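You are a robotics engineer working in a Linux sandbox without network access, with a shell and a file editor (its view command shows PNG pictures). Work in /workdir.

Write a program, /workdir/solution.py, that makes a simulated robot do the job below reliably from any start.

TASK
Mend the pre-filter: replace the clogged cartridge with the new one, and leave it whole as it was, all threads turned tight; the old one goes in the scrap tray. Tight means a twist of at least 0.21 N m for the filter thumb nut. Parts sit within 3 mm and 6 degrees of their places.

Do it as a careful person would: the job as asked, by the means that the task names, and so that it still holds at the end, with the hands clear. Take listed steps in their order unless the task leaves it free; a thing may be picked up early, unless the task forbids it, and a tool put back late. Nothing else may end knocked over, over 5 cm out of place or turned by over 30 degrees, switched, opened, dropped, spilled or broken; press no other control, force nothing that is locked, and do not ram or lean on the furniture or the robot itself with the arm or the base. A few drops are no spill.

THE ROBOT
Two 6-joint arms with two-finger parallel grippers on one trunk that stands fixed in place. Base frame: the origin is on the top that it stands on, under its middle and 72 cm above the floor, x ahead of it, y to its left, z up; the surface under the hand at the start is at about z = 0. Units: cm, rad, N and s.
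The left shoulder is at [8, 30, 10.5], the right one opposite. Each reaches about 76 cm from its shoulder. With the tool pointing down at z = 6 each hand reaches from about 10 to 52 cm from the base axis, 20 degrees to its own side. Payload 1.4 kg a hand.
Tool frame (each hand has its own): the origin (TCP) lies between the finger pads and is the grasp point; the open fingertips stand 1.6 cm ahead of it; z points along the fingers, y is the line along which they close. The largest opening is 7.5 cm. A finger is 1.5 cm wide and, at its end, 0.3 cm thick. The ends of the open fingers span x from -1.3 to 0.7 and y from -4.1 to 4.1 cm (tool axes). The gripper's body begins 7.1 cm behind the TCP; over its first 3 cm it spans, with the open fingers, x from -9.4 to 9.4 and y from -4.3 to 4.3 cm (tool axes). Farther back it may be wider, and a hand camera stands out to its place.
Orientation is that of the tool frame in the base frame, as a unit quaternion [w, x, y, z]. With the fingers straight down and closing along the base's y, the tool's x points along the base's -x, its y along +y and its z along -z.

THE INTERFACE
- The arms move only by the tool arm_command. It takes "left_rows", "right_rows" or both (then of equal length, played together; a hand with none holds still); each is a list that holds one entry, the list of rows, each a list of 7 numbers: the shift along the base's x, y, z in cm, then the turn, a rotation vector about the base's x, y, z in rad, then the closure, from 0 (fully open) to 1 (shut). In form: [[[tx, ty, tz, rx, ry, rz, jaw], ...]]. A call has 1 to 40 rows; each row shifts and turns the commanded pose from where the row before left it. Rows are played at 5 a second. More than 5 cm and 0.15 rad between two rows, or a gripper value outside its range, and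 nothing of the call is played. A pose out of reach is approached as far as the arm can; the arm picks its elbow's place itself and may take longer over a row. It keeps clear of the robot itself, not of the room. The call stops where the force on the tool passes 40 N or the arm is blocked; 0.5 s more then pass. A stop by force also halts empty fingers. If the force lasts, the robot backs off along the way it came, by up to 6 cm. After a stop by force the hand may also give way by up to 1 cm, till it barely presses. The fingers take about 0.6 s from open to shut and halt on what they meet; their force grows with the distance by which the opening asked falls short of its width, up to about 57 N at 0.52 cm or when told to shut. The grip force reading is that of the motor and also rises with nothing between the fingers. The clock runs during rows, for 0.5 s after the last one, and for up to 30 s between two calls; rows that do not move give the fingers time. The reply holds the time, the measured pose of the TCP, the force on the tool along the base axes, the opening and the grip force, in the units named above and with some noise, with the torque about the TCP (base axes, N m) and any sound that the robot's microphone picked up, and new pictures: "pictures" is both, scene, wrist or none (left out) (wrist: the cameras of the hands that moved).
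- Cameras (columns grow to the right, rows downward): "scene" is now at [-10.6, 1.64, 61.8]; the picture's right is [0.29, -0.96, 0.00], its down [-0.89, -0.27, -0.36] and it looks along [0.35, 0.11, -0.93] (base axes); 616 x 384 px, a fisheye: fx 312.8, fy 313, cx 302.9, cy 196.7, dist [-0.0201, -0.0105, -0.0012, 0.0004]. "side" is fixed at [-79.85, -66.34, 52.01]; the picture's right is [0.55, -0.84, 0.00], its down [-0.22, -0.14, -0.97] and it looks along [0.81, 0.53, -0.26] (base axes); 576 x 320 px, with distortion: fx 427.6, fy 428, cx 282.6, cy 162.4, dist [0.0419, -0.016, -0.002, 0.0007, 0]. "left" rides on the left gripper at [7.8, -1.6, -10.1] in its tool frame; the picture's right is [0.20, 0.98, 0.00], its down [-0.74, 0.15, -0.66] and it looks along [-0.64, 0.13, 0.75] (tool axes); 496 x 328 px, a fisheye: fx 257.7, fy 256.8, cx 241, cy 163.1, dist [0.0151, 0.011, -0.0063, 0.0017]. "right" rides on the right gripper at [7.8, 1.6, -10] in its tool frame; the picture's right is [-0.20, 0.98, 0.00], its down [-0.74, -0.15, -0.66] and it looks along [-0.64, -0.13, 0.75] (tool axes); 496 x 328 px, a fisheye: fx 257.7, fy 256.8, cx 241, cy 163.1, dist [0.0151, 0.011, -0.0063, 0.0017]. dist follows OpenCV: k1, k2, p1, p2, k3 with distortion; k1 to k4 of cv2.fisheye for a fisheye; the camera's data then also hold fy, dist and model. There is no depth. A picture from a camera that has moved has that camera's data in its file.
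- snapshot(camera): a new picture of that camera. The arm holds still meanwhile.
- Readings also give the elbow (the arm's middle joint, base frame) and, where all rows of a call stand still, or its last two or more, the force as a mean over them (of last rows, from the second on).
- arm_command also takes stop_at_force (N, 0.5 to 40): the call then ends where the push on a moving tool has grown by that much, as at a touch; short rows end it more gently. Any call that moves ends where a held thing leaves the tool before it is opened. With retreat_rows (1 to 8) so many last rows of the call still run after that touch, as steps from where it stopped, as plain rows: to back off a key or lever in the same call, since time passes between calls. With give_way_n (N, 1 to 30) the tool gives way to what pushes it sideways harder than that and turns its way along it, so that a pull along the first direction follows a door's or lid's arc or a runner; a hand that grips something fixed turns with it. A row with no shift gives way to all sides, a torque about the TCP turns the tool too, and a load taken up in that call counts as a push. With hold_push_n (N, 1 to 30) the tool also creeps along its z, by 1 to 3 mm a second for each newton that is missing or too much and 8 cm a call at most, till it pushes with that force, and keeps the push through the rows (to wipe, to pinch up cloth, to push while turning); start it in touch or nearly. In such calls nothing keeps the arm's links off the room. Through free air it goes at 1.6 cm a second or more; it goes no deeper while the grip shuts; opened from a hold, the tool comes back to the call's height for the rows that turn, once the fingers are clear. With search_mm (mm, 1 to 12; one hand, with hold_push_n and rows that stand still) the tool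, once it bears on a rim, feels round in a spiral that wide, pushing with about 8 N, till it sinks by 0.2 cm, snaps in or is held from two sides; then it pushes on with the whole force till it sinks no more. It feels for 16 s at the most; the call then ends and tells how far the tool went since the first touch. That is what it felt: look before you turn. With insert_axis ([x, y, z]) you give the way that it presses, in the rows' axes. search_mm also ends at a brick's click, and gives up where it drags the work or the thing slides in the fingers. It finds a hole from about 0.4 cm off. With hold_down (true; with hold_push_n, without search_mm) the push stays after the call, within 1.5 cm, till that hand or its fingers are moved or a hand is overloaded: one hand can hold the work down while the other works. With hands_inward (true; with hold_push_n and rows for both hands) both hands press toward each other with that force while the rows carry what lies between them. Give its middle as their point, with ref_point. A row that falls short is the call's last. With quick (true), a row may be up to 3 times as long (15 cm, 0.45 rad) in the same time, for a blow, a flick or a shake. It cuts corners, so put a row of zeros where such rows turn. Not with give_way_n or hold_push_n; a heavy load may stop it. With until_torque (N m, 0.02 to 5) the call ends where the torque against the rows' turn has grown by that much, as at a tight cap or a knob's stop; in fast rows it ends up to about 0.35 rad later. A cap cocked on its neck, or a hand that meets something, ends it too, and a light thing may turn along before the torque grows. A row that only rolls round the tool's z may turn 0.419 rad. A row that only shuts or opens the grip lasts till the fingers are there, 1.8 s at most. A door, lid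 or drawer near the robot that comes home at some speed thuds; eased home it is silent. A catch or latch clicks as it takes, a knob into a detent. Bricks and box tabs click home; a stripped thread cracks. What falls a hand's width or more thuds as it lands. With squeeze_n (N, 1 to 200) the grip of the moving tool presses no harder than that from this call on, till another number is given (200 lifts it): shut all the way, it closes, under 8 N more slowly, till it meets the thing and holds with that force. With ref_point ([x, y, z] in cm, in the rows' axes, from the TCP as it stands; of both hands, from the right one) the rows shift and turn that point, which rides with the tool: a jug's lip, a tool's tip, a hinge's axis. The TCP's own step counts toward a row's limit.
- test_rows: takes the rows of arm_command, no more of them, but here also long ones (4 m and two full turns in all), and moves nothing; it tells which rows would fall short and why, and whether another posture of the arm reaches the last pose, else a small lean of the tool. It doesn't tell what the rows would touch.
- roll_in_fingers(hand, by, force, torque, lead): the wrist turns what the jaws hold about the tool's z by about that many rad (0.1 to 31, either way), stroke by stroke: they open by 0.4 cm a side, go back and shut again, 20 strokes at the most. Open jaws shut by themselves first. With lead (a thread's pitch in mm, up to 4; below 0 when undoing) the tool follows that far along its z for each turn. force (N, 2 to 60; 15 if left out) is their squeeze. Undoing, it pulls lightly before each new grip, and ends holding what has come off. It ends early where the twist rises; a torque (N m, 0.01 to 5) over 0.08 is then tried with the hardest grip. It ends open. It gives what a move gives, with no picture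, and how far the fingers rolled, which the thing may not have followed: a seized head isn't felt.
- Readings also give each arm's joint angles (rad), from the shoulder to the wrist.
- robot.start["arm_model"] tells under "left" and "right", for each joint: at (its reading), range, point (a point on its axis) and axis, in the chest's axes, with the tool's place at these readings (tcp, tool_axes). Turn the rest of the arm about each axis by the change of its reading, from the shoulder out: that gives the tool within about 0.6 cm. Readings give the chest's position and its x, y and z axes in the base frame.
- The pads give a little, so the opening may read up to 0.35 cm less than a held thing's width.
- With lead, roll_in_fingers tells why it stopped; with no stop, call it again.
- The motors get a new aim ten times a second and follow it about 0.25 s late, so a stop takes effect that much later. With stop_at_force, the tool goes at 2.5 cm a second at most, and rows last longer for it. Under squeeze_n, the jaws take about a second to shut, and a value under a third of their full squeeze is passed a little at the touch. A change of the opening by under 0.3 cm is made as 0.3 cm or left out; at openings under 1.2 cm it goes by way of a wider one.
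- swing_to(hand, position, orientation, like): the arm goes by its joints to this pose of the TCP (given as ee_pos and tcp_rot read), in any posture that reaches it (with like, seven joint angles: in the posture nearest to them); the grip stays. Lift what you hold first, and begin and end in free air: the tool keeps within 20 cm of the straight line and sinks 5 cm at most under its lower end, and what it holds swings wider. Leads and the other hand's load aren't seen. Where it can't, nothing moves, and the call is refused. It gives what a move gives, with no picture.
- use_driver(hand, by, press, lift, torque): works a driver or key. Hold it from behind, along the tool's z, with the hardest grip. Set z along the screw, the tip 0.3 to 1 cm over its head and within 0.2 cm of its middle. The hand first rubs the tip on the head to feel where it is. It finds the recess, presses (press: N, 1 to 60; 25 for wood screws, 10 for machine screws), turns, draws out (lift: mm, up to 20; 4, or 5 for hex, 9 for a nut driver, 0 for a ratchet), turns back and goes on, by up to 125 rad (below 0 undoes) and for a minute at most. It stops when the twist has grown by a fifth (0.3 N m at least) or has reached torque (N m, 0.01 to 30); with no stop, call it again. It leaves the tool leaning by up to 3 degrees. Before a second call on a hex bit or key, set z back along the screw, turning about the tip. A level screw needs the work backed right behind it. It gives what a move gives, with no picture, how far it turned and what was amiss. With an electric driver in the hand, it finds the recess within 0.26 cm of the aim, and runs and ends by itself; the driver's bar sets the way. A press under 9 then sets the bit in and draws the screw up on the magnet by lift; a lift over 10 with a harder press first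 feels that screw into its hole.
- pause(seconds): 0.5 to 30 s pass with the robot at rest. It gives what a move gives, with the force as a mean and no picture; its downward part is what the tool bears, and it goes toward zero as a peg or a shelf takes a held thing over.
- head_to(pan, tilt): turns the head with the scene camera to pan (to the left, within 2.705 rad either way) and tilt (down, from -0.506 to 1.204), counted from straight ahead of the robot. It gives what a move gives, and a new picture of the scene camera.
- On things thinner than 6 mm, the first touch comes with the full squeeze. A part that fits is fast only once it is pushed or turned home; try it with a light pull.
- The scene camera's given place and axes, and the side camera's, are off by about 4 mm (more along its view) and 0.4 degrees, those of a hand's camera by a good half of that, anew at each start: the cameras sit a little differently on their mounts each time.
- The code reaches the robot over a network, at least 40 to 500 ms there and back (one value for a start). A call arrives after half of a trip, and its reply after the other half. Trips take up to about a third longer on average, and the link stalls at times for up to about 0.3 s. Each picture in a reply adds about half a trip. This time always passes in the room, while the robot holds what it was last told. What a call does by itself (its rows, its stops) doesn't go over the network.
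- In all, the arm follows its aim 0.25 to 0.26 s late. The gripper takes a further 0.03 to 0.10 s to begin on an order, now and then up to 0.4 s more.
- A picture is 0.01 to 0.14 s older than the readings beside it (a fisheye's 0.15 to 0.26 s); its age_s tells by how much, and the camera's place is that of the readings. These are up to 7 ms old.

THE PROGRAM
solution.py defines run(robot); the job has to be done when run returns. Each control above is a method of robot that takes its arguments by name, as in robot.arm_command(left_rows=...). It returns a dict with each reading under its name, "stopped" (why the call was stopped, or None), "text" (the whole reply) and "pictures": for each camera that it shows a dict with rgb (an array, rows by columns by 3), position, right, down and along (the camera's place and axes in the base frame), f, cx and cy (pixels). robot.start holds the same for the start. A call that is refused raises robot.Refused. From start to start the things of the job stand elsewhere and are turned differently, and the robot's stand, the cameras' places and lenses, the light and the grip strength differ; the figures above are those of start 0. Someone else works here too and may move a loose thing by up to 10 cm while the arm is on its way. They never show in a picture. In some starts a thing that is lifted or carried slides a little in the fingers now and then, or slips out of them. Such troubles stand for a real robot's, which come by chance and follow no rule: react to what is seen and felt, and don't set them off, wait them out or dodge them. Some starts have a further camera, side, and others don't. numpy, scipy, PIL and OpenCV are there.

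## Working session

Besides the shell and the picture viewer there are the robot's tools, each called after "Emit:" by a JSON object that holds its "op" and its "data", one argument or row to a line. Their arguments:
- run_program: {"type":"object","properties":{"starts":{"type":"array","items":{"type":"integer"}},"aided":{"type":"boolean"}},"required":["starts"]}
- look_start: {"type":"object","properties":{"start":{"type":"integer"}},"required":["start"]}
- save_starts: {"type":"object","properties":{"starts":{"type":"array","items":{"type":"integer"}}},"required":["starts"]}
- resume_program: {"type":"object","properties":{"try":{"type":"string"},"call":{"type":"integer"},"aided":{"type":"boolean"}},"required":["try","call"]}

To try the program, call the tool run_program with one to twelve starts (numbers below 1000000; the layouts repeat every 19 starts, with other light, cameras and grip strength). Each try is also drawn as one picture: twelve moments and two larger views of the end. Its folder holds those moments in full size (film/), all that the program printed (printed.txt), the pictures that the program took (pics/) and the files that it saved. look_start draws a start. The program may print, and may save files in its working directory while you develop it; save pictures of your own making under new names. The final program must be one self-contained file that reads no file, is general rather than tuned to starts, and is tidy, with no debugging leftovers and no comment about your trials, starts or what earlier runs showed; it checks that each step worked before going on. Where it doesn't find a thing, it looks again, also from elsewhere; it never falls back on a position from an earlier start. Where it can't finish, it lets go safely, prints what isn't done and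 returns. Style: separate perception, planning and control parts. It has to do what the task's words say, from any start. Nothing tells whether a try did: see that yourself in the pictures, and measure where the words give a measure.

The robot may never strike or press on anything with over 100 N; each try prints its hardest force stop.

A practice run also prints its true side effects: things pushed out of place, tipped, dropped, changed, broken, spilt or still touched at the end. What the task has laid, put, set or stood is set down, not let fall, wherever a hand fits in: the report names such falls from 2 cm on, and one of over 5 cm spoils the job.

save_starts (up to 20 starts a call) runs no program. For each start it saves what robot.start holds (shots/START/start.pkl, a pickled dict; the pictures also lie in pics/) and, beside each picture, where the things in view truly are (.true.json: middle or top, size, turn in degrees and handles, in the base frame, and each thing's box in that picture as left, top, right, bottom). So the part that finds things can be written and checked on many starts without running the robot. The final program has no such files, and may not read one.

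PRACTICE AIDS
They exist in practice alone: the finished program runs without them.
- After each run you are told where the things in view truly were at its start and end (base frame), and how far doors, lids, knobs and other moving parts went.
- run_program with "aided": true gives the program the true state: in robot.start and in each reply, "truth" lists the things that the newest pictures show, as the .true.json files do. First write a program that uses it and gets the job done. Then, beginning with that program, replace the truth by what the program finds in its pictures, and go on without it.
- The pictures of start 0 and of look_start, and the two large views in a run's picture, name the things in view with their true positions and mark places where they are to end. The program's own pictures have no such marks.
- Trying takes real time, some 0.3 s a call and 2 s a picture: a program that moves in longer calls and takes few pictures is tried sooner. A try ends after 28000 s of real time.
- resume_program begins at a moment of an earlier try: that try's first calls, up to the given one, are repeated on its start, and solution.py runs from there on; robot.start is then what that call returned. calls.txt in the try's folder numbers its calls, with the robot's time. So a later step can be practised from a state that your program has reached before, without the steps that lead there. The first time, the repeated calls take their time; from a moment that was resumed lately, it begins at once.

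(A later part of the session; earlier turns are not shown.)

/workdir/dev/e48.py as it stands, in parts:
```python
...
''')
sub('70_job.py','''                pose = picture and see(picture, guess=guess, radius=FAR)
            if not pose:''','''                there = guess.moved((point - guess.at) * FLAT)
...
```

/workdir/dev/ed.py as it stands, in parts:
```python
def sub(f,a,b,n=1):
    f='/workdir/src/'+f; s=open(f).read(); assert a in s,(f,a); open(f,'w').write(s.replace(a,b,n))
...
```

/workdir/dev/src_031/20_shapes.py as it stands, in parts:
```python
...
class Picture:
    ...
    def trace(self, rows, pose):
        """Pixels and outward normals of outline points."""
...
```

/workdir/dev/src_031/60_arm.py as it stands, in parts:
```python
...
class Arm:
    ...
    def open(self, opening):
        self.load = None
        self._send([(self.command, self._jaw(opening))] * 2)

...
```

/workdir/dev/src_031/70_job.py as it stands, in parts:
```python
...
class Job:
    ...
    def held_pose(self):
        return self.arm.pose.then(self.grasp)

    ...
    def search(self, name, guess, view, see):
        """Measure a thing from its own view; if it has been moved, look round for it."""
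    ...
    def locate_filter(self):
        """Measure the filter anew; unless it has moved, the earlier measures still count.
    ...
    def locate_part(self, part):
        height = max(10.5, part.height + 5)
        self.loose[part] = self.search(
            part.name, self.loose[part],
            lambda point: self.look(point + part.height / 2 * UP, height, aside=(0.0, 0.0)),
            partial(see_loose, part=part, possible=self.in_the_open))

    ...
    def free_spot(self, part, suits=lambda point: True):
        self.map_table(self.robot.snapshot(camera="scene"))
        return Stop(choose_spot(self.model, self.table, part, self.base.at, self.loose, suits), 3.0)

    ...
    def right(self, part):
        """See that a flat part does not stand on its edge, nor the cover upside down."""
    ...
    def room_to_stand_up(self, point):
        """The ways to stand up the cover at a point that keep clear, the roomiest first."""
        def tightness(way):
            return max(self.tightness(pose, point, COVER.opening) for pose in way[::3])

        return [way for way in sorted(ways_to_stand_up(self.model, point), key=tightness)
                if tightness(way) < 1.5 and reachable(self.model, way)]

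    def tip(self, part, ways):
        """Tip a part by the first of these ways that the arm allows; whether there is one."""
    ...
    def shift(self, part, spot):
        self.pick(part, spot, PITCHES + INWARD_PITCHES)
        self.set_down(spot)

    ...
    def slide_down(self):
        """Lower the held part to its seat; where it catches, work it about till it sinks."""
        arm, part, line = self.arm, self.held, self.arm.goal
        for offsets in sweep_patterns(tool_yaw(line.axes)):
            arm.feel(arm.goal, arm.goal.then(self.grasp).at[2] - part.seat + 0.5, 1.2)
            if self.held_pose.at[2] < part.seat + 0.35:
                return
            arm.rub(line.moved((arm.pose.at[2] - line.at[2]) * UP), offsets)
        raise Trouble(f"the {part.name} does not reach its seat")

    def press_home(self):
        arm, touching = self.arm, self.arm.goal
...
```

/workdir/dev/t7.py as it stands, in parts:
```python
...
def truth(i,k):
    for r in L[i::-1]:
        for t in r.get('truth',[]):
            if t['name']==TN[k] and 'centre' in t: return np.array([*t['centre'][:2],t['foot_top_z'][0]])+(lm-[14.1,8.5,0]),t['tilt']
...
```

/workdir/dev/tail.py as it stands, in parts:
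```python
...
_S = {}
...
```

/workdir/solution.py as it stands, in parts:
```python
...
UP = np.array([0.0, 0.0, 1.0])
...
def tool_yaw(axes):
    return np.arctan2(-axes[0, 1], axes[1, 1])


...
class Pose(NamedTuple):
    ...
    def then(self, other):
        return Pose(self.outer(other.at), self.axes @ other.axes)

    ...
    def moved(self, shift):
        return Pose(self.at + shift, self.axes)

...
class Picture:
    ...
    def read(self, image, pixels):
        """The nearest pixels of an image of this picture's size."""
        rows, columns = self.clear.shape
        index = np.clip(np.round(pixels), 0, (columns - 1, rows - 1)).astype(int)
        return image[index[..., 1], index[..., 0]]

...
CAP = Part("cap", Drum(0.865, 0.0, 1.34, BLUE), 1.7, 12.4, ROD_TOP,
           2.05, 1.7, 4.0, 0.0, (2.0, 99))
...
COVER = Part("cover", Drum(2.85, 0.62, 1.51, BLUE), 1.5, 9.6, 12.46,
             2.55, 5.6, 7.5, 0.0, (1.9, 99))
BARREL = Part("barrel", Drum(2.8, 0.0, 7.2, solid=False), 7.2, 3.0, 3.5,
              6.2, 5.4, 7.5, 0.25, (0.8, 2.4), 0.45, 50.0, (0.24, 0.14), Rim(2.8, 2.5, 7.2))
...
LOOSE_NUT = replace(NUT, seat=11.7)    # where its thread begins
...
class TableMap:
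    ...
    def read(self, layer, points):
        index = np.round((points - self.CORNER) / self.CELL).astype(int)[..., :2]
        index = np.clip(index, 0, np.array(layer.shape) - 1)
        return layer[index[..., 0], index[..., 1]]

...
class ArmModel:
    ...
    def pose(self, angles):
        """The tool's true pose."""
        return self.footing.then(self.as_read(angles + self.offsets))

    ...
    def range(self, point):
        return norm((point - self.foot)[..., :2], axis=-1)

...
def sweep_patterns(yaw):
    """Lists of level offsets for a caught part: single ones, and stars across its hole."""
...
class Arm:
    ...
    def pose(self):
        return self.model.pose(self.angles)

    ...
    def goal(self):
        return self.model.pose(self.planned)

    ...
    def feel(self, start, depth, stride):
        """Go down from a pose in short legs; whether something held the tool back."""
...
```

```bash
cd /workdir; cat src/25_parts.py src/50_plan.py; cat dev/exp9.py; cat tmp/a5.py
```

```text
# =============================================================================
# The things of the job
# =============================================================================

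ROD_TOP = 13.1
FINGER_REACH = 1.6             # the fingertips stand this far beyond the TCP


@dataclass(frozen=True)
class Part:
    """A part of the stack; its frame stands in the middle of its underside."""
    name: str
    drum: Drum
    height: float
    seat: float                # height of its underside in the whole filter
    gate: float                # height at which it can catch on the way down
    grip: float                # height of the TCP above its underside
    width: float               # as the fingers read it
    opening: float
    pitch: float               # least lean of the tool that holds it
    tint: tuple                # range of blue over red on its top
    clarity: float = 0.55      # least share of its outline that shows
    squeeze: float = 30.0
    scatter: tuple = (0.16, 0.12)      # of its hole, across and along the line of the grip
    rim: Rim = None

    @property
    def shape(self):
        return (self.rim or self.drum,)

    @property
    def tall(self):
        return self.height > 3

    @property
    def flat(self):
        return self.height < self.drum.radius

    @property
    def hang(self):
        """How far below the TCP it reaches at the most, after a slide in the fingers."""
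        return self.height + FINGER_REACH

    @property
    def bite(self):
        """How far beyond the TCP the fingers meet it."""
        return 0.0 if self.tall else 1.2

    @property
    def leeway(self):
        """How much lower than planned the fingers may take it."""
        return 0.9 if self.tall else 0.2

    @property
    def top_ring(self):
        """Points on its top face."""
        radius = (self.rim.radius + self.rim.bore) / 2 if self.rim else 0.65 * self.drum.radius
        return ring(radius) + self.height * UP


CARTRIDGE = Drum(1.79, 0.0, 6.0, ANY, lid=True)
CAP = Part("cap", Drum(0.865, 0.0, 1.34, BLUE), 1.7, 12.4, ROD_TOP,
           2.05, 1.7, 4.0, 0.0, (2.0, 99))
NUT = Part("thumb nut", Drum(1.42, 0.1, 1.0, BRASS), 1.2, 11.1, ROD_TOP,
           2.0, 2.85, 4.6, 0.0, (0, 0.9))
COVER = Part("cover", Drum(2.85, 0.62, 1.51, BLUE), 1.5, 9.6, 12.46,
             2.55, 5.6, 7.5, 0.0, (1.9, 99))
BARREL = Part("barrel", Drum(2.8, 0.0, 7.2, solid=False), 7.2, 3.0, 3.5,
              6.2, 5.4, 7.5, 0.25, (0.8, 2.4), 0.45, 50.0, (0.24, 0.14), Rim(2.8, 2.5, 7.2))
SEAL = Part("seal", Drum(1.9, 0.0, 1.05, DARK), 1.1, 9.0, ROD_TOP,
            2.05, 3.6, 6.0, 0.0, (1.1, 3.2), squeeze=16.0)
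OLD = Part("clogged cartridge", CARTRIDGE, 6.0, 3.0, ROD_TOP,
           5.2, 3.35, 6.0, 0.25, (0, 1.25), 0.4)
NEW = Part("new cartridge", CARTRIDGE, 6.0, 3.0, ROD_TOP,
           4.8, 3.35, 6.0, 0.2, (1.25, 3.2), 0.45)

LOOSE_NUT = replace(NUT, seat=11.7)    # where its thread begins
THREAD_PITCH = 0.1
FULL_THREAD = 2 * np.pi * (LOOSE_NUT.seat - NUT.seat) / THREAD_PITCH
COVER_MIDDLE = 10.5
ROD = Drum(0.3, 3.0, ROD_TOP - 0.1, ANY)
BLOCK = Plate(9.63, 7.3, 2.87, GREY)
SCRAP_TRAY = Plate(11.9, 11.9, 2.45, GREY)
SCRAP_FLOOR = 0.4
FILTER_BULK = (Drum(6.5, 0.0, 3.0), Drum(3.0, 0.0, CAP.seat + CAP.height))
ARM_FOOT = Drum(5.5, 0.0, 14.0)
BLUE_TRAY_WIDTH = 10.0
BLUE_FLOOR = 0.5


def filter_shape(stack):
    """The filter's base with these parts on its rod."""
    pieces = [BLOCK]
    for part in stack:
        drum = part.drum.raised(part.seat)
        if part is BARREL:
            pieces.append(replace(drum, solid=COVER in stack))
        elif part.seat >= COVER.seat or (COVER not in stack
                                         and (part is SEAL or BARREL not in stack)):
            pieces.append(drum)
    if not stack:
        pieces.append(ROD)
    return tuple(pieces)


# =============================================================================
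# Planning
# =============================================================================

SAFE_HEIGHT = 15.0             # nothing that the arm passes over is taller
NEAREST_HIGH = 16.0            # nearer to its foot the arm cannot hold the hand high
PARKED = 1.2                   # bearing of an idle arm, away from the other one
TRUNK_ROOM = 10.0
JOINT_MARGIN = 0.05
TURNS = (0.0, 0.45, -0.45, 0.8, -0.8, 1.2, -1.2, 1.6, -1.6)
PITCHES = (0.0, 0.1, 0.2, 0.25, 0.35, 0.45, 0.55, 0.65, 0.75, 0.85)
INWARD_PITCHES = (-0.2, -0.35, -0.5, -0.65, -0.8)

# Views of the filter that set the joints' errors apart: height, turn, pitch, aside.
CALIBRATION_VIEWS = (
    (20.0, 0.0, 0.25, (-1, 0)), (19.0, 0.7, 0.2, (-1, -3)), (18.5, -0.7, 0.2, (-1, 3)),
    (17.5, 0.0, 0.45, (0, 0)), (17.0, 0.0, 0.1, (-3, -4.5)), (17.0, 0.8, 0.0, (-3, -2)),
    (17.0, 1.6, 0.0, (-2.5, 0)), (17.0, 0.0, 0.1, (-3, 4.5)), (17.0, -0.8, 0.0, (-3, 2)),
    (17.0, -1.6, 0.0, (-2.5, 0)), (16.8, 0.0, 0.0, (-4, 0)))


def choose_arm(arms, base, trays):
    """The arm that has the filter nearest, if the trays are within its reach."""
    def cost(arm):
        farthest = max(arm.model.range(tray) for tray in trays)
        return arm.model.range(base) + 2 * max(0.0, farthest - 62)
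    return min(arms, key=cost)


def eased(count):
    """Shares of a way, one for each row, that end gently."""
    return np.r_[np.arange(1, count), count - 0.35, count - 0.1, count] / count


def straight(start, goal, step=2.5, turn=0.12):
    length = norm(goal.at - start.at)
    count = int(max(1, np.ceil(length / step),
                    np.ceil(norm(rotvec(goal.axes @ start.axes.T)) / turn)))
    shares = eased(count) if length / count > 0.6 else np.arange(1, count + 1) / count
    return [start.toward(goal, share) for share in shares]


def arc(model, start, goal):
    """A way round the arm's foot, along which the hand keeps facing outward."""
    def polar(pose):
        bearing, yaw = model.bearing(pose.at), tool_yaw(pose.axes)
        place = np.array([bearing, model.range(pose.at), pose.at[2], wrap(yaw - bearing)])
        return place, Pose(np.zeros(3), rot(-yaw * UP) @ pose.axes)

    (first, first_lean), (last, last_lean) = polar(start), polar(goal)
    swing, stretch, rise, roll = np.abs(last - first)
    length = np.hypot(swing * max(first[1], last[1]), np.hypot(stretch, rise))
    angle = max(swing, roll, abs(last[0] + last[3] - first[0] - first[3]))
    angle += norm(rotvec(last_lean.axes @ first_lean.axes.T))
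    way = []
    for share in eased(int(max(1, np.ceil(length / 3.2), np.ceil(angle / 0.12)))):
        bearing, reach, height, turn = first + share * (last - first)
        way.append(Pose(model.foot + reach * heading(bearing) + height * UP,
                        rot((bearing + turn) * UP) @ first_lean.toward(last_lean, share).axes))
    return way


def within_reach(model, pose, near, most=0.6):
    """The pose, leaning outward as far as the joints need; and its angles."""
    hinge = np.cross(heading(model.bearing(pose.at)), UP)
    for lean in np.arange(0, most + 0.01, 0.04):
        leaning = Pose(pose.at, rot(lean * hinge) @ pose.axes)
        angles, margin = model.solve(leaning, near)
        if margin > JOINT_MARGIN:
            break
    return leaning, angles


def seed_angles(model, point):
    """Joint angles from which the inverse kinematics finds the usual posture."""
    return np.r_[model.rest[0] + model.hinges[0, 2] * model.bearing(point), model.rest[1:]]


def reachable(model, poses):
    return all(model.solve(pose, seed_angles(model, pose.at))[1] > JOINT_MARGIN
               for pose in poses)


def raised_to(model, pose, height):
    raised = pose.moved(max(0.0, height - pose.at[2]) * UP)
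    return within_reach(model, raised, seed_angles(model, pose.at))[0]


def corner(model, pose, height):
    """Where a way at that height begins or ends: over a pose, but not too near the foot."""
    outward = np.clip(NEAREST_HIGH - model.range(pose.at), 0, max(0.0, height - pose.at[2]))
    return raised_to(model, pose.moved(outward * heading(model.bearing(pose.at))), height)


def swing(model, table, start, goal):
    """An arc, drawn in toward the arm's foot as far as large things ask."""
    def drawn_in(pose, reach):
        return pose.moved(min(0.0, reach - model.range(pose.at)) * heading(model.bearing(pose.at)))

    def room(pose):
        load = min(pose.at[2], SAFE_HEIGHT) - table.rise(pose.at + ring(3.0)).max()
        return min(3, table.headroom(pose) // 1, load // 1)

    ways = [arc(model, start, goal)]
    for reach in (27, 24, 21, 18):
        corners = start, drawn_in(start, reach), drawn_in(goal, reach), goal
        ways.append([pose for a, b in zip(corners, corners[1:]) if norm(b.at - a.at) > 0
                     for pose in arc(model, a, b)] or ways[0])
    return max(ways, key=lambda way: min(map(room, way)))


def route(model, table, start, goal, height):
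    """Up, round at that height or more, and down."""
    first, last = corner(model, start, height), corner(model, goal, height)
    way = straight(start, first) if first.at[2] > start.at[2] + 0.3 else []
    near = seed_angles(model, start.at)
    for pose in swing(model, table, way[-1] if way else start, last):
        pose, near = within_reach(model, pose, near)
        way.append(pose)
    return way + straight(last, goal)


def roll(point, first, last, rise=0.0, pace=0.38):
    """A turn of the upright tool about a point, from one yaw to another."""
    shares = np.cumsum(np.r_[0.4, np.ones(int(abs(last - first) / pace)), 0.5, 0.1])
    return [Pose(point + share * rise * UP, tool_axes(first + share * (last - first)))
            for share in shares / shares[-1]]


def vantage(model, point, height, turn, pitch, aside):
    """A tool pose at that height, aimed at a point that lies `aside` of its axis, or None."""
    bearing = model.bearing(point)
    for lean in np.arange(pitch, 0.9, 0.05):
        axes = rot(lean * np.cross(heading(bearing), UP)) @ tool_axes(bearing + turn)
        aim = point - axes[:, :2] @ aside
        at = aim + axes[:, 2] * (height - aim[2]) / axes[2, 2]
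        pose = Pose(at + max(0.0, NEAREST_HIGH - model.range(at)) * heading(bearing), axes)
        if reachable(model, [pose]):
            x, y, z = pose.inner(point * FLAT + min(point[2], BLOCK.top) * UP) - model.mount.at
            return pose if -x > 0.2 * z and abs(y) < 0.7 * z else None
    return None


def lookouts(model, point):
    """Points to aim at in search of a thing that has left its place, the near ones first."""
    axes = rot(model.bearing(point) * UP)
    near = [point * FLAT + axes @ offset
            for offset in ((0, 0, 0), (-6, 0, 0), (0, 8, 0), (0, -8, 0), (7, 0, 0))]
    around = model.foot + 27 * heading(np.linspace(-1.5, 1.5, 7))
    return near + sorted(around, key=lambda other: norm(other - point))


def parking(model, bearing):
    return Pose(model.foot + 22 * heading(bearing) + 20 * UP, tool_axes(bearing, 0.35))


def choose_spot(model, table, part, base, taken, suits):
    """Bare table for a part that `suits`, is handy for the arm and clear of other things."""
    bearings, reaches = np.meshgrid(np.arange(-2.0, 2.0, 0.04), np.arange(18.0, 40.0))
    bearings, reaches = bearings.ravel(), reaches.ravel()
    outward = heading(bearings)
    spots = model.foot + reaches[:, None] * outward
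    gaps = [table.clearance(spots) - part.opening / 2 - 1.5,
            norm((spots - base) * FLAT, axis=1) - 14.5,
            norm(spots + 5 * outward, axis=1) - TRUNK_ROOM]
    for other, pose in taken.items():
        gaps.append(norm((spots - pose.at) * FLAT, axis=1)
                    - (10.0 if part.tall or other.tall else 8.0))
    room = np.min(gaps, 0)
    beyond = np.max([table.rise(spots + 11.5 * heading(bearings + turn))
                     for turn in (-0.45, 0, 0.45)], 0)
    cost = (0.4 * np.abs(bearings - model.bearing(base)) + ((reaches - 25) / 8) ** 2
            + 0.25 * np.maximum(2 - room, 0) + 10 * np.maximum(-room, 0)
            + 0.1 * beyond + 0.1 * np.maximum(8 - spots[:, 0], 0)
            + 0.4 * np.maximum(23 - reaches, 0))
    for index in np.argsort(cost):
        if room[index] > -1.5 and suits(spots[index]):
            return spots[index]
    raise Trouble(f"there is no room on the table for the {part.name}")


def crowding(table, things, pose, opening):
    """How far the hand at a pose reaches into the room of (drum, place) things and the map."""
    fingers = [Fingers(opening, np.zeros(3)).corners(FINGER_TIP + FINGER_ROOT, side)
               for side in (-1, 1)]
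    hand = pose.outer(np.vstack([HAND_HULL, *fingers]))
    gaps = [[table.headroom(pose)]]
    for drum, place in things:
        gaps.append(np.maximum(norm((hand - place) * FLAT, axis=1) - drum.radius,
                               hand[:, 2] - drum.top))
    return max(0.0, 2.0 - np.concatenate(gaps).min())


def tipping(point, yaw, heights, first, last):
    """Tool poses that take a part, lift it, lean from one pitch to another and lower it."""
    return [Pose(point * FLAT + heights[index] * UP, tool_axes(yaw, pitch))
            for index, pitch in ((0, first), (1, first), (1, last), (2, last))]


def ways_to_stand_up(model, point):
    """Ways to tip the upturned cover onto its edge."""
    return [tipping(point + 0.3 * heading(yaw), yaw, (1.95, 5.0, 3.0), -0.62, 0.92)
            for yaw in model.bearing(point) + np.array(TURNS[:7])]


def ways_to_lay_flat(model, part, pose):
    """The way to tip a disc off its edge, in the same sense as it is stood up."""
    bearing, bore = model.bearing(pose.at), pose.axes[:, 2]
    yaw = bearing + wrap(2 * (np.arctan2(bore[1], bore[0]) - bearing)) / 2
    return [tipping(pose.at, yaw, part.drum.radius + np.array([0.55, 1.3, 0.4]), 0.0, 0.6)]


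def legs(depth, stride):
    """Depths on the way down to `depth`, at most `stride` apart."""
    return np.linspace(0, depth, 1 + int(np.ceil(abs(depth) / stride)))[1:]


def sweep_patterns(yaw):
    """Lists of level offsets for a caught part: single ones, and stars across its hole."""
    for index, width in enumerate(2 * (0.3, 0.3, 0.5, 0.4, 0.3)):
        angle = yaw + 1.2 * index
        yield [width * heading(angle)]
        yield 0.3 * heading(angle + (np.pi + 0.55) * np.arange(5))
        yield [-width * heading(angle)]


def next_probe(misses, yaw, scatter):
    """Where a hole most likely is, off the aim, after it was missed at these offsets."""
    places, play = grid(0.66, 0.03), 0.09
    local = places @ rot(yaw * UP) / (*scatter, 1)
    odds = (1 + (local ** 2).sum(1) / 6) ** -4
    for miss in misses:
        odds *= 1 - 0.85 * np.exp(-(norm(places - miss * FLAT, axis=1) / play) ** 4)
    caught = norm(places[:, None] - places, axis=-1) < play + 0.01
    return places[(caught @ odds).argmax()]

def _steps(j):
    yield "a", j.survey
    yield "b", j.calibrate
    yield "c", partial(j.stow, CAP)
    yield "d", j.take_off_nut
    yield "e", partial(j.stow, COVER)
    def tilt(n):
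        t = _S['R'].truth.get(n); return t and (t['tilt'], t['centre'])
    def upset():
        for _ in range(7):
            j.locate_part(COVER); pose = j.loose[COVER]
            if pose.tilt > 1: j.tip(COVER, ways_to_lay_flat(j.model, COVER, pose))
            elif shows_spigot(j.arm.picture(j.arm.data), pose): break
            elif not j.tip(COVER, j.room_to_stand_up(pose.at)): j.shift(COVER, j.free_spot(COVER, j.room_to_stand_up))
        print('>> upset', tilt('filter cover'), 't', _S['R'].t)
    def upset_nut():
        for _ in range(3):
            j.locate_part(LOOSE_NUT); pose = j.loose[LOOSE_NUT]
            if pose.tilt > 1: break
            ways = [[a, b, c, d.moved(-0.7 * UP)] for a, b, c, d in j.room_to_stand_up(pose.at)]
            if not j.tip(LOOSE_NUT, ways): j.shift(LOOSE_NUT, j.free_spot(LOOSE_NUT, j.room_to_stand_up))
        print('>> upset nut', tilt('filter thumb nut'), 't', _S['R'].t)
    yield "upset", upset
    yield "f", partial(j.mount, COVER)
    yield "upset nut", upset_nut
    def right_nut():
        j.right(LOOSE_NUT); print('>> righted nut', tilt('filter thumb nut'), 't', _S['R'].t)
    yield "g", right_nut
Job.steps = _steps
import re,glob,collections,numpy as np,os
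D=collections.defaultdict(list)
for d in sorted(glob.glob('runs/0*')):
    if int(d[5:8])<17: continue
    f=d+'/trace.txt' if os.path.exists(d+'/trace.txt') else d+'/printed.txt'
    part=None
    for l in open(f):
        m=re.match(r'== #\d+ t=\S+ mount (.*)',l)
        if m: part=m.group(1).strip()
        m=re.search(r'slide_down .* rest (\S+)',l)
        if m: D[part].append((float(m.group(1)),d[5:].replace('_start','/')))
for p,v in D.items():
    a=np.array([x for x,_ in v]); print(p,len(a),np.percentile(a,[0,10,50,90]).round(1),' '.join(f'{x}({f})' for x,f in sorted(v)[::-1][:7]))
```

```bash
cd /workdir; cat dev/tail.py dev/build.py dev/show.sh; ls runs | tail -30
```

```text
# ------------------------------------------------------------------ development only
import pickle as _pk, os as _os, traceback as _tb, time as _time, json as _json
np.set_printoptions(linewidth=220, suppress=True, precision=2)
_run = run
_TN = {'cap': 'rod cap', 'thumb nut': 'filter thumb nut', 'cover': 'filter cover', 'barrel': 'filter barrel', 'seal': 'cartridge seal',
       'clogged cartridge': 'clogged cartridge', 'new cartridge': 'new cartridge', 'base': 'water filter base', 'scrap': 'scrap tray'}
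class _Log:
    """Logs every call; first replays an old log up to the moment of a resume."""
    def __init__(s, robot, old=None):
        s.robot = robot; s.Refused = robot.Refused if robot else RuntimeError; s.old = old or []; s.log = [s.old[0] if old else robot.start]; s.start = s.log[0]; s.t = 0; s.truth = {}; s.note(s.start)
    def note(s, r):
        s.t = r.get('time', s.t)
        for x in r.get('truth') or []:
            if 'centre' in x: s.truth[x['name']] = x
    def __getattr__(s, name):
        def call(**kw):
            n = len(s.log)
            if n < len(s.old):
                r = s.old[n]
                if r['call'][0] != name: print('!! replay mismatch', n, name, r['call'][0])
            elif s.robot is None: raise SystemExit
            else:
                try: r = getattr(s.robot, name)(**kw)
                except s.robot.Refused as e: r = {'refused': str(e), 'text': 'refused ' + str(e)}
                r['call'] = (name, kw)
            s.log.append(r); s.note(r)
            x = [l for l in r['text'].split('\n') if not l.startswith(('left_', 'right_', 'chest', 'head pan', 'time')) and 'joints allow' not in l and l.strip()]
            if name == 'test_rows': x = [l[:150] for l in x if 'would fall short' in r['text']][:2]
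            if x or r.get('stopped'): print(f'      #{n} t={s.t} {name}', r.get('stopped') or '', *x)
            if 'refused' in r: raise s.Refused(r['refused'])
            return r
        return call
_S = {}
def _true(name):
    x = _S['R'].truth.get(_TN[name])
    return None if x is None else np.array([*x['centre'][:2], x['foot_top_z'][0]])
def _fmt(v):
    if isinstance(v, np.ndarray) and v.ndim > 1: return f'[{len(v)}]'
    if isinstance(v, Part): return v.name
    if isinstance(v, Pose): return f'{v.at}'
    if isinstance(v, Fit): return f'{v.pose.at} s{v.support:.2f} n{v.count}'
    if isinstance(v, (float, np.floating)): return f'{v:.2f}'
    if isinstance(v, (tuple, list)): return '(' + ' '.join(_fmt(x) for x in v[:4]) + ')'
    if isinstance(v, (Picture, dict)) or callable(v): return ''
    return str(v)
def _rel(job, name, at):
    a, b = _true(name), _true('base')
    if a is None or b is None or job.base is None: return ''
    return f" vs truth(rel) {(at - job.base.at - (a - b)) * 10} mm tilt {_S['R'].truth[_TN[name]]['tilt']}"
def _wrap(cls, name, after=None, before=False):
    f = getattr(cls, name) if cls else globals()[name]
    def g(*a, **k):
        R = _S['R']; args = ' '.join(_fmt(x) for x in (a[1:] if cls else a))
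        if before: print(f'== #{len(R.log)} t={R.t} {name} {args}')
        r = f(*a, **k)
        if after: print(f'   #{len(R.log) - 1} t={R.t} {name} {args} -> {_fmt(r)} {after(r, *a, **k)}')
        return r
    setattr(cls, name, g) if cls else globals().__setitem__(name, g)
for _n in ('survey', 'calibrate', 'stow', 'unscrew', 'take_off_nut', 'discard', 'mount', 'screw_down', 'check', 'leave', 'recover'):
    if hasattr(Job, _n): _wrap(Job, _n, before=True)
_wrap(Job, 'survey', lambda r, j: f"{j.arm.side} base {j.base.at} {np.degrees(j.base.yaw):.0f} true {_true('base')} new {j.loose[NEW].at} {_true('new cartridge')} scrap {j.scrap_tray.at} {_true('scrap')}")
_wrap(Job, 'calibrate', lambda r, j: f"err {j.model.errors[:3]} {np.degrees(j.model.errors[3:])} mount {j.model.mount.at - j.model.drawn_mount.at} s{j.model.mount_support:.2f} wood {j.arm.wood}")

_cal = ArmModel.calibrate
def _cal2(s, v, *a):
    r = _cal(s, v, *a); print(f'      calib {len(v)} {r[0]} misfit {r[1] * 10:.2f} mm'); return r
ArmModel.calibrate = _cal2
_bf = best_fit
def best_fit(picture, shape, guess, radius, *a, **k):
    f = _bf(picture, shape, guess, radius, *a, **k)
    if picture.rgb.shape[1] < 600 and len(shape) and (radius > NEAR or not hasattr(shape[0], 'radius') or len(shape) == 1): print(f"      #{len(_S['R'].log) - 1} fit r{radius} d {f.pose.at - guess.at} s{f.support:.2f} n{f.count}")
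    return f
_wrap(Job, 'locate_filter', lambda r, j: f"{j.base.at} true {_true('base')}")
_wrap(Job, 'locate_part', lambda r, j, p: f"{j.loose[p].at}" + _rel(j, p.name, j.loose[p].at))
_wrap(Job, 'locate_scrap_tray', lambda r, j: f"{j.scrap_tray.at}" + _rel(j, 'scrap', j.scrap_tray.at))
_wrap(Job, 'measure_grasp', lambda r, j, *a: f"{j.grasp.at} w {j.arm.width}" + _rel(j, j.held.name, j.held_pose.at))
_wrap(Job, 'grip_axes', lambda r, j, p, s, t: f"pitch {np.arccos(-r[2, 2]):.2f} turn {wrap(tool_yaw(r) - j.model.bearing(s.at)):.2f}".replace('\n', '')) if 0 else None
_ga = Job.grip_axes
def _ga2(j, p, s, t, *a):
    r = _ga(j, p, s, t, *a); print(f"   grip {p.name} pitch {tool_pitch(r):.2f} turn {wrap(tool_yaw(r) - j.model.bearing(s.at)):.2f} from {s.at} to {t.at}"); return r
Job.grip_axes = _ga2
_wrap(Job, 'pick', lambda r, j, *a: f"{j.grasp.at} w {j.arm.width}")
_wrap(Job, 'release', lambda r, j: f"{[p.name[:3] for p in j.stack]} {list(j.loose.values())[-1].at if j.loose else ''}")
_wrap(Job, 'recover', lambda r, j: f"{[p.name[:3] for p in j.stack]} { {k.name[:3]: v.at for k, v in j.loose.items()} }")
_wrap(Job, 'slide_down', lambda r, j: f"rest {(j.held_pose.at[2] - j.held.seat) * 10:.1f} off {(j.held_pose.at - j.base.at)[:2] * 10}")
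_pe = Arm.peck
def _pe2(a, top, d):
    _pe(a, top, d); j = _S['job']; Y = rot(tool_yaw(top.axes) * UP)
    print(f"      #{len(_S['R'].log) - 1} peck level {j.level * 10:.1f} off {((j.held_pose.at - j.base.at) @ Y)[:2] * 10} drift {((a.pose.at - top.at) @ Y)[:2] * 10} F {a.reply[a.side + '_contact_force']} w {a.width}")
Arm.peck = _pe2
_ti = Trouble.__init__
def _ti2(s, *a): _ti(s, *a); print(f"!! #{len(_S['R'].log) - 1} t={_S['R'].t} TROUBLE", *a)
Trouble.__init__ = _ti2
_sh = see_held
def see_held(picture, part, guess, unsure):
    f = picture.fit(part.shape, guess, np.array([0.3, 0.08, unsure, 0.01, 0.02, 0.0]))
    print(f"      held fit d {guess.inner(f.pose.at) * 10} turn {np.degrees(rotvec(guess.axes.T @ f.pose.axes))} s{f.support:.2f} n{f.count}")
    return _sh(picture, part, guess, unsure)
_wrap(Job, 'reach_nut', lambda r, j, *a: '')
_wrap(Job, 'tighten', lambda r, j, *a: ' '.join(str(int(100 * x.get(j.arm.side + '_ft_torque', [0] * 3)[2])) for x in _S['R'].log[-24:]))
_wrap(Arm, 'settle', lambda r, a, g, *x, **k: f"err {(a.pose.at - g.at) * 10}")
_wrap(Arm, 'feel', lambda r, a, g, *x, **k: f"moved {(a.pose.at - g.at) * 10} F {a.reply[a.side + '_contact_force']} w {a.width}")
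_wrap(Arm, 'trim', lambda r, a, g: f"err {(a.pose.at - g.at) * 10} F {a.push} bias {a.bias * 1000}")
_wrap(Arm, 'rub', lambda r, a, g, o: f"h {_S['job'].held_pose.at[2]:.2f} sank {(g.at - a.pose.at)[2] * 10:.1f} F {a.push}")
_wrap(Job, 'tip', lambda r, j, p, w: f'{len(w)} ways', before=False)
_wrap(Job, 'shift', before=True)
_wrap(None, 'shows_spigot', lambda r, *a: '')
_wrap(Arm, 'shut', lambda r, a, *x: f"w {a.width}")
_st = Arm.stroke
def _st2(a, *x, **k):
    _st(a, *x, **k); print(f"      #{len(_S['R'].log) - 1} stroke t={_S['R'].t} {a.pose.at} w {a.width} T {a.twist} undone {_S['job'].undone:.1f}")
Job_init = Job.__init__
def _init(j, r): Job_init(j, r); _S['job'] = j
Job.__init__ = _init
Arm.stroke = _st2
def run(robot, old=None):
    if robot and robot.start['time'] > 0.5:
        path, n = open('/workdir/dev/resume.txt').read().split()
        old = _pk.load(open(f'/workdir/runs/{path}/log.pkl', 'rb'))[:int(n) + 1]
        print('>> resumed', old[-1].get('time'), robot.start['time'], old[-1].get('left_ee_pos'), robot.start['left_ee_pos'])
    R = _S['R'] = _Log(robot, old)
    import sys, io
    real = sys.stdout
    if robot: sys.stdout = buf = io.StringIO()
    try: _run(R)
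    except Exception: print('!! CRASH', _tb.format_exc()[-900:].replace('\n', '\n!! '))
    finally:
        sys.stdout = real
        if robot:
            open('trace.txt', 'w').write(buf.getvalue())
            for l in buf.getvalue().splitlines():
                if l.startswith(('!!', '>>', 'Could', 'The ')): print(l[:160])
            _pk.dump(R.log, open('log.pkl', 'wb'))
import glob,sys
s=''.join(open(f).read() for f in sorted(glob.glob('/workdir/src/*.py')))
open('/workdir/dev/sol.py','w').write(s)
if len(sys.argv)>1:
    tail='' if sys.argv[1]=='final' else open(f'/workdir/dev/{sys.argv[1]}.py').read()
    open('/workdir/solution.py','w').write(s+tail)
#!/bin/bash
# show.sh run start from to [width]
f=/workdir/runs/$1_start$2/trace.txt; [ -f $f ] || f=/workdir/runs/$1_start$2/printed.txt
awk -v a=$3 -v b=$4 '{if(match($0,/#[0-9]+/)){n=substr($0,RSTART+1,RLENGTH-1)+0} if(n>=a&&n<=b)print}' $f | sed 's/; the commanded pose.*//; s/^ *//; s/ -> None//' | cut -c1-${5:-170}
024_start57
024_start58
024_start59
025_start39
025_start40
025_start45
025_start48
026_start40
026_start45
027_start39
027_start40
027_start45
027_start48
028_start60
028_start61
028_start62
028_start63
028_start64
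028_start65
028_start66
028_start67
029_start54
030_start45
031_start62
031_start63
031_start64
031_start65
031_start66
031_start67
031_start72
```

```bash
cd /workdir; python tmp/a5.py; grep -n "mount cover" runs/031_start66/trace.txt; grep -n -B22 -A3 "slide_down" runs/031_start66/trace.txt | cut -c1-190 | tail -40
```

```text
new cartridge 47 [-0.2  0.2  0.4  0.6] 1.5(024/52) 1.1(024/53) 0.9(017/30) 0.8(017/20) 0.7(028/61) 0.6(028/63) 0.6(024/58)
seal 46 [-0.6 -0.4  0.   0.7] 1.7(028/64) 1.1(021/43) 1.1(020/43) 1.1(018/43) 0.7(018/39) 0.7(017/29) 0.6(028/63)
barrel 45 [-2.1 -2.  -1.5 -0.9] -0.2(024/43) -0.3(024/48) -0.4(028/64) -0.6(017/25) -0.9(028/67) -1.0(017/32) -1.1(017/37)
cover 51 [-0.6 -0.4  0.1  3.1] 3.3(024/55) 3.3(024/53) 3.3(017/25) 3.2(017/37) 3.1(024/52) 3.1(018/46) 2.9(028/63)
thumb nut 36 [-0.3 -0.2  0.1  0.4] 0.6(024/56) 0.5(028/60) 0.4(028/63) 0.4(028/62) 0.4(024/43) 0.4(018/46) 0.3(024/58)
cap 36 [0.9 1.1 1.3 1.5] 1.7(024/48) 1.7(017/24) 1.6(017/31) 1.5(028/62) 1.5(024/59) 1.5(024/51) 1.5(018/46)
112:== #235 t=416.8 mount cover
131-   #272 t=480.6 tip cover (([12.53 54.18  3.4 ] [12.53 54.18  4.15] [12.53 54.18  4.15] [12.53 54.18  3.25])) -> True 1 ways
132-      #275 fit r2.5 d [-1.22 -0.19 -0.31] s0.89 n73
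133-   #275 t=487.8 locate_part cover -> None [13.39 54.64 -0.21] vs truth(rel) [ 7.09  0.55 -2.14] mm tilt 0
134-   #275 t=487.8 shows_spigot  [13.39 54.64 -0.21] -> False 
135-      #278 fit r2.5 d [ 0.07  0.05 -0.08] s0.90 n73
136-   #278 t=492.0 locate_part cover -> None [13.46 54.7  -0.3 ] vs truth(rel) [ 7.76  1.08 -2.95] mm tilt 0
137-   grip cover pitch 0.10 turn 0.00 from [13.46 54.7  -0.3 ] to [15.18 13.89  9.6 ]
138-   #282 t=496.1 settle [13.42 54.58  2.1 ] 0.12 -> None err [ 0.31 -0.08 -0.59]
139-   #283 t=497.9 shut 30.00 -> None w 5.61
140-   #284 t=500.2 pick cover ([15.18 13.89  9.6 ] 4.30) -> None [0.04 0.01 2.21] w 5.61
141-      #287 fit r2.5 d [ 0.25 -0.38 -0.16] s0.78 n67
142-   #287 t=508.5 locate_filter  -> None [15.3  13.76  0.  ] true [15.4 13.5  0. ]
143-   #290 t=512.4 feel [15.21 13.91 16.11] 0.74 1.00 -> False moved [-0.43 -0.54 -6.28] F [1.2, -1.8, 1.5] w 5.61
144-      #291 peck level 7.3 off [ 0.12 -0.99] drift [ 0.04 -0.89] F [1.5, -2.2, 1.4] w 5.61
145-   #291 t=514.4 trim [15.21 13.91 15.37] -> None err [-0.75 -0.48  0.27] F 1.4 bias [ 1.18  3.77 -5.32  2.18 -1.96 -2.69]
146-      #292 peck level -0.8 off [1.14 2.78] drift [ 0.67 -0.52] F [2.2, -0.7, 9.3] w 5.61
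147-      held fit d [0.45 0.04 0.01] turn [-0.44  0.44 -0.  ] s0.92 n102
148-   #294 t=519.4 measure_grasp 0.03 -> None [-0.01  0.02  2.14] w 5.61 vs truth(rel) [-0.91  1.92  0.54] mm tilt 1
149-      #295 peck level -7.2 off [-0.9   0.01] drift [-0.2  -0.36] F [1.7, -2.0, 1.9] w 5.61
150-   #297 t=524.7 feel [15.18 14.04 13.89] 2.66 1.20 -> True moved [ -0.66  -0.28 -13.06] F [2.3, -0.5, 6.0] w 5.61
151-   #298 t=525.9 rub [15.18 14.04 12.58] ([ 0.15 -0.26  0.  ]) -> None h 10.50 sank -0.5 F -2.7
152-   #300 t=528.3 feel [15.33 13.78 12.78] 1.55 1.20 -> True moved [-2.46  2.59 -8.05] F [0.9, -0.9, 12.1] w 5.61
153:   #300 t=528.3 slide_down  -> None rest 2.5 off [-1.08  1.05]
154-   #303 t=531.8 release  -> None ['clo', 'sea', 'bar', 'cov'] [32.32 42.41 -0.16]
155-      #306 fit r2.5 d [-0.03 -0.09  0.03] s0.93 n36
156-   #306 t=538.8 locate_part thumb nut -> None [32.28 42.32 -0.13] vs truth(rel) [ 4.17 -1.72 -1.35] mm tilt 0
```

```bash
cd /workdir; python - <<'E'
import re,glob,collections,numpy as np,os
D=collections.defaultdict(list)
for d in sorted(glob.glob('runs/0*')):
    if int(d[5:8])<21: continue
    f=d+'/trace.txt' if os.path.exists(d+'/trace.txt') else d+'/printed.txt'
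    part=None;rubs=0
    for l in open(f):
        m=re.match(r'== #\d+ t=\S+ mount (.*)',l)
        if m: part=m.group(1).strip();rubs=0
        if ' rub ' in l: rubs+=1
        m=re.search(r'slide_down .* rest (\S+)',l)
        if m: D[part].append((float(m.group(1)),rubs))
for p,v in D.items():
    print(p,' '.join(f'{x}'+(f'r{r}' if r else '') for x,r in sorted(v)))
E
```

```text
new cartridge 0.1 0.1 0.2 0.2 0.2 0.2 0.2 0.2r3 0.3 0.3r1 0.3r1 0.3r2 0.3r2 0.4 0.5 0.5 0.5r1 0.5r5 0.6r1 0.6r1 0.7 1.1 1.5
seal -0.6r1 -0.4 -0.4r1 -0.3 -0.3 -0.3 -0.3 -0.3r1 -0.1 -0.1r1 0.0 -0.0 -0.0 0.0 0.0 0.2 0.2r1 0.4 0.4 0.5 0.6 1.1 1.7r6
barrel -2.1 -2.1 -2.0 -1.8 -1.8 -1.7 -1.6 -1.6 -1.5 -1.5 -1.5 -1.5 -1.4 -1.4 -1.4 -1.4 -1.3 -1.3 -1.2 -0.9 -0.4 -0.3 -0.2
cover -0.5r1 -0.5r1 -0.4 -0.4 -0.4r1 -0.4r3 -0.3 -0.3 -0.3r1 -0.3r4 -0.3r8 -0.2 -0.2r1 0.0 0.1 0.1r2 0.2 0.5r2 0.6r3 0.8r4 0.9 1.0 1.1r2 2.0r1 2.5r1 2.6r2 2.7r10 2.9r3 3.1r2 3.3 3.3r1
thumb nut -0.1 0.0 0.0 0.1 0.1 0.2 0.2 0.2 0.3 0.3 0.3 0.4 0.4 0.4 0.5 0.6
cap 1.0 1.1 1.1 1.2 1.2 1.2 1.3 1.3 1.3 1.3 1.3 1.4 1.5 1.5 1.5 1.7
```

```bash
cd /workdir/dev; cat ed.py; python - <<'E'
from ed import *
sub('70_job.py','''        """Lower the held part to its seat; where it catches, work it about till it sinks."""
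        arm, part, line = self.arm, self.held, self.arm.goal
        for offsets in sweep_patterns(tool_yaw(line.axes)):
            arm.feel(arm.goal, arm.goal.then(self.grasp).at[2] - part.seat + 0.5, 1.2)
            if self.held_pose.at[2] < part.seat + 0.35:
                return
''','''        """Lower the held part to its seat; where it catches, work it about till it sinks.

        The cover may lie askew on the barrel's rim; if it stays so, the nut presses it home.
        """
        arm, part, line = self.arm, self.held, self.arm.goal
        for count, offsets in enumerate(sweep_patterns(tool_yaw(line.axes))):
            arm.feel(arm.goal, arm.goal.then(self.grasp).at[2] - part.seat + 0.5, 1.2)
            if self.held_pose.at[2] - part.seat < (0.15 if part is COVER and count < 12 else 0.35):
                return
''')
E
cat > exp10.py <<'E'

def _steps(j):
    yield "a", j.survey
    yield "b", j.calibrate
    yield "c", partial(j.stow, CAP)
    yield "d", j.take_off_nut
    def tilt(n):
        t = _S['R'].truth.get(n); return t and (t['tilt'], t['centre'])
    def say():
        j.locate_filter(); print('>> cover', tilt('filter cover'), 'barrel', tilt('filter barrel'), 't', _S['R'].t)
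    for k in range(3):
        yield "e", partial(j.stow, COVER)
        if k < 2:
            yield "e2", partial(j.stow, BARREL)
            yield "e3", partial(j.mount, BARREL)
        yield "f", partial(j.mount, COVER)
        yield "say", say
    def upset_nut():
        for _ in range(3):
            j.locate_part(LOOSE_NUT); pose = j.loose[LOOSE_NUT]
            if pose.tilt > 1: break
            ways = [[a, b, c, d.moved(-0.7 * UP)] for a, b, c, d in j.room_to_stand_up(pose.at)]
            if not j.tip(LOOSE_NUT, ways): j.shift(LOOSE_NUT, j.free_spot(LOOSE_NUT, j.room_to_stand_up))
        print('>> upset nut', tilt('filter thumb nut'), 't', _S['R'].t)
    yield "upset nut", upset_nut
    def right_nut():
        j.right(LOOSE_NUT); print('>> righted nut', tilt('filter thumb nut'), 't', _S['R'].t)
    yield "g", right_nut
    yield "h", partial(j.mount, LOOSE_NUT)
    yield "i", j.screw_down
    yield "k", partial(j.mount, CAP)
    yield "l", j.check
Job.steps = _steps
E
cat tail.py exp10.py > exp10t.py; python build.py exp10t; cp ../solution.py data/sol_032.py; python -c "import ast;ast.parse(open('/workdir/solution.py').read())"
```

```text
def sub(f,a,b,n=1):
    f='/workdir/src/'+f; s=open(f).read(); assert a in s,(f,a); open(f,'w').write(s.replace(a,b,n))
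def between(f,a,b,new):
    f='/workdir/src/'+f; s=open(f).read(); i=s.index(a); j=s.index(b,i+1) if b else len(s); open(f,'w').write(s[:i]+new+s[j:])
```

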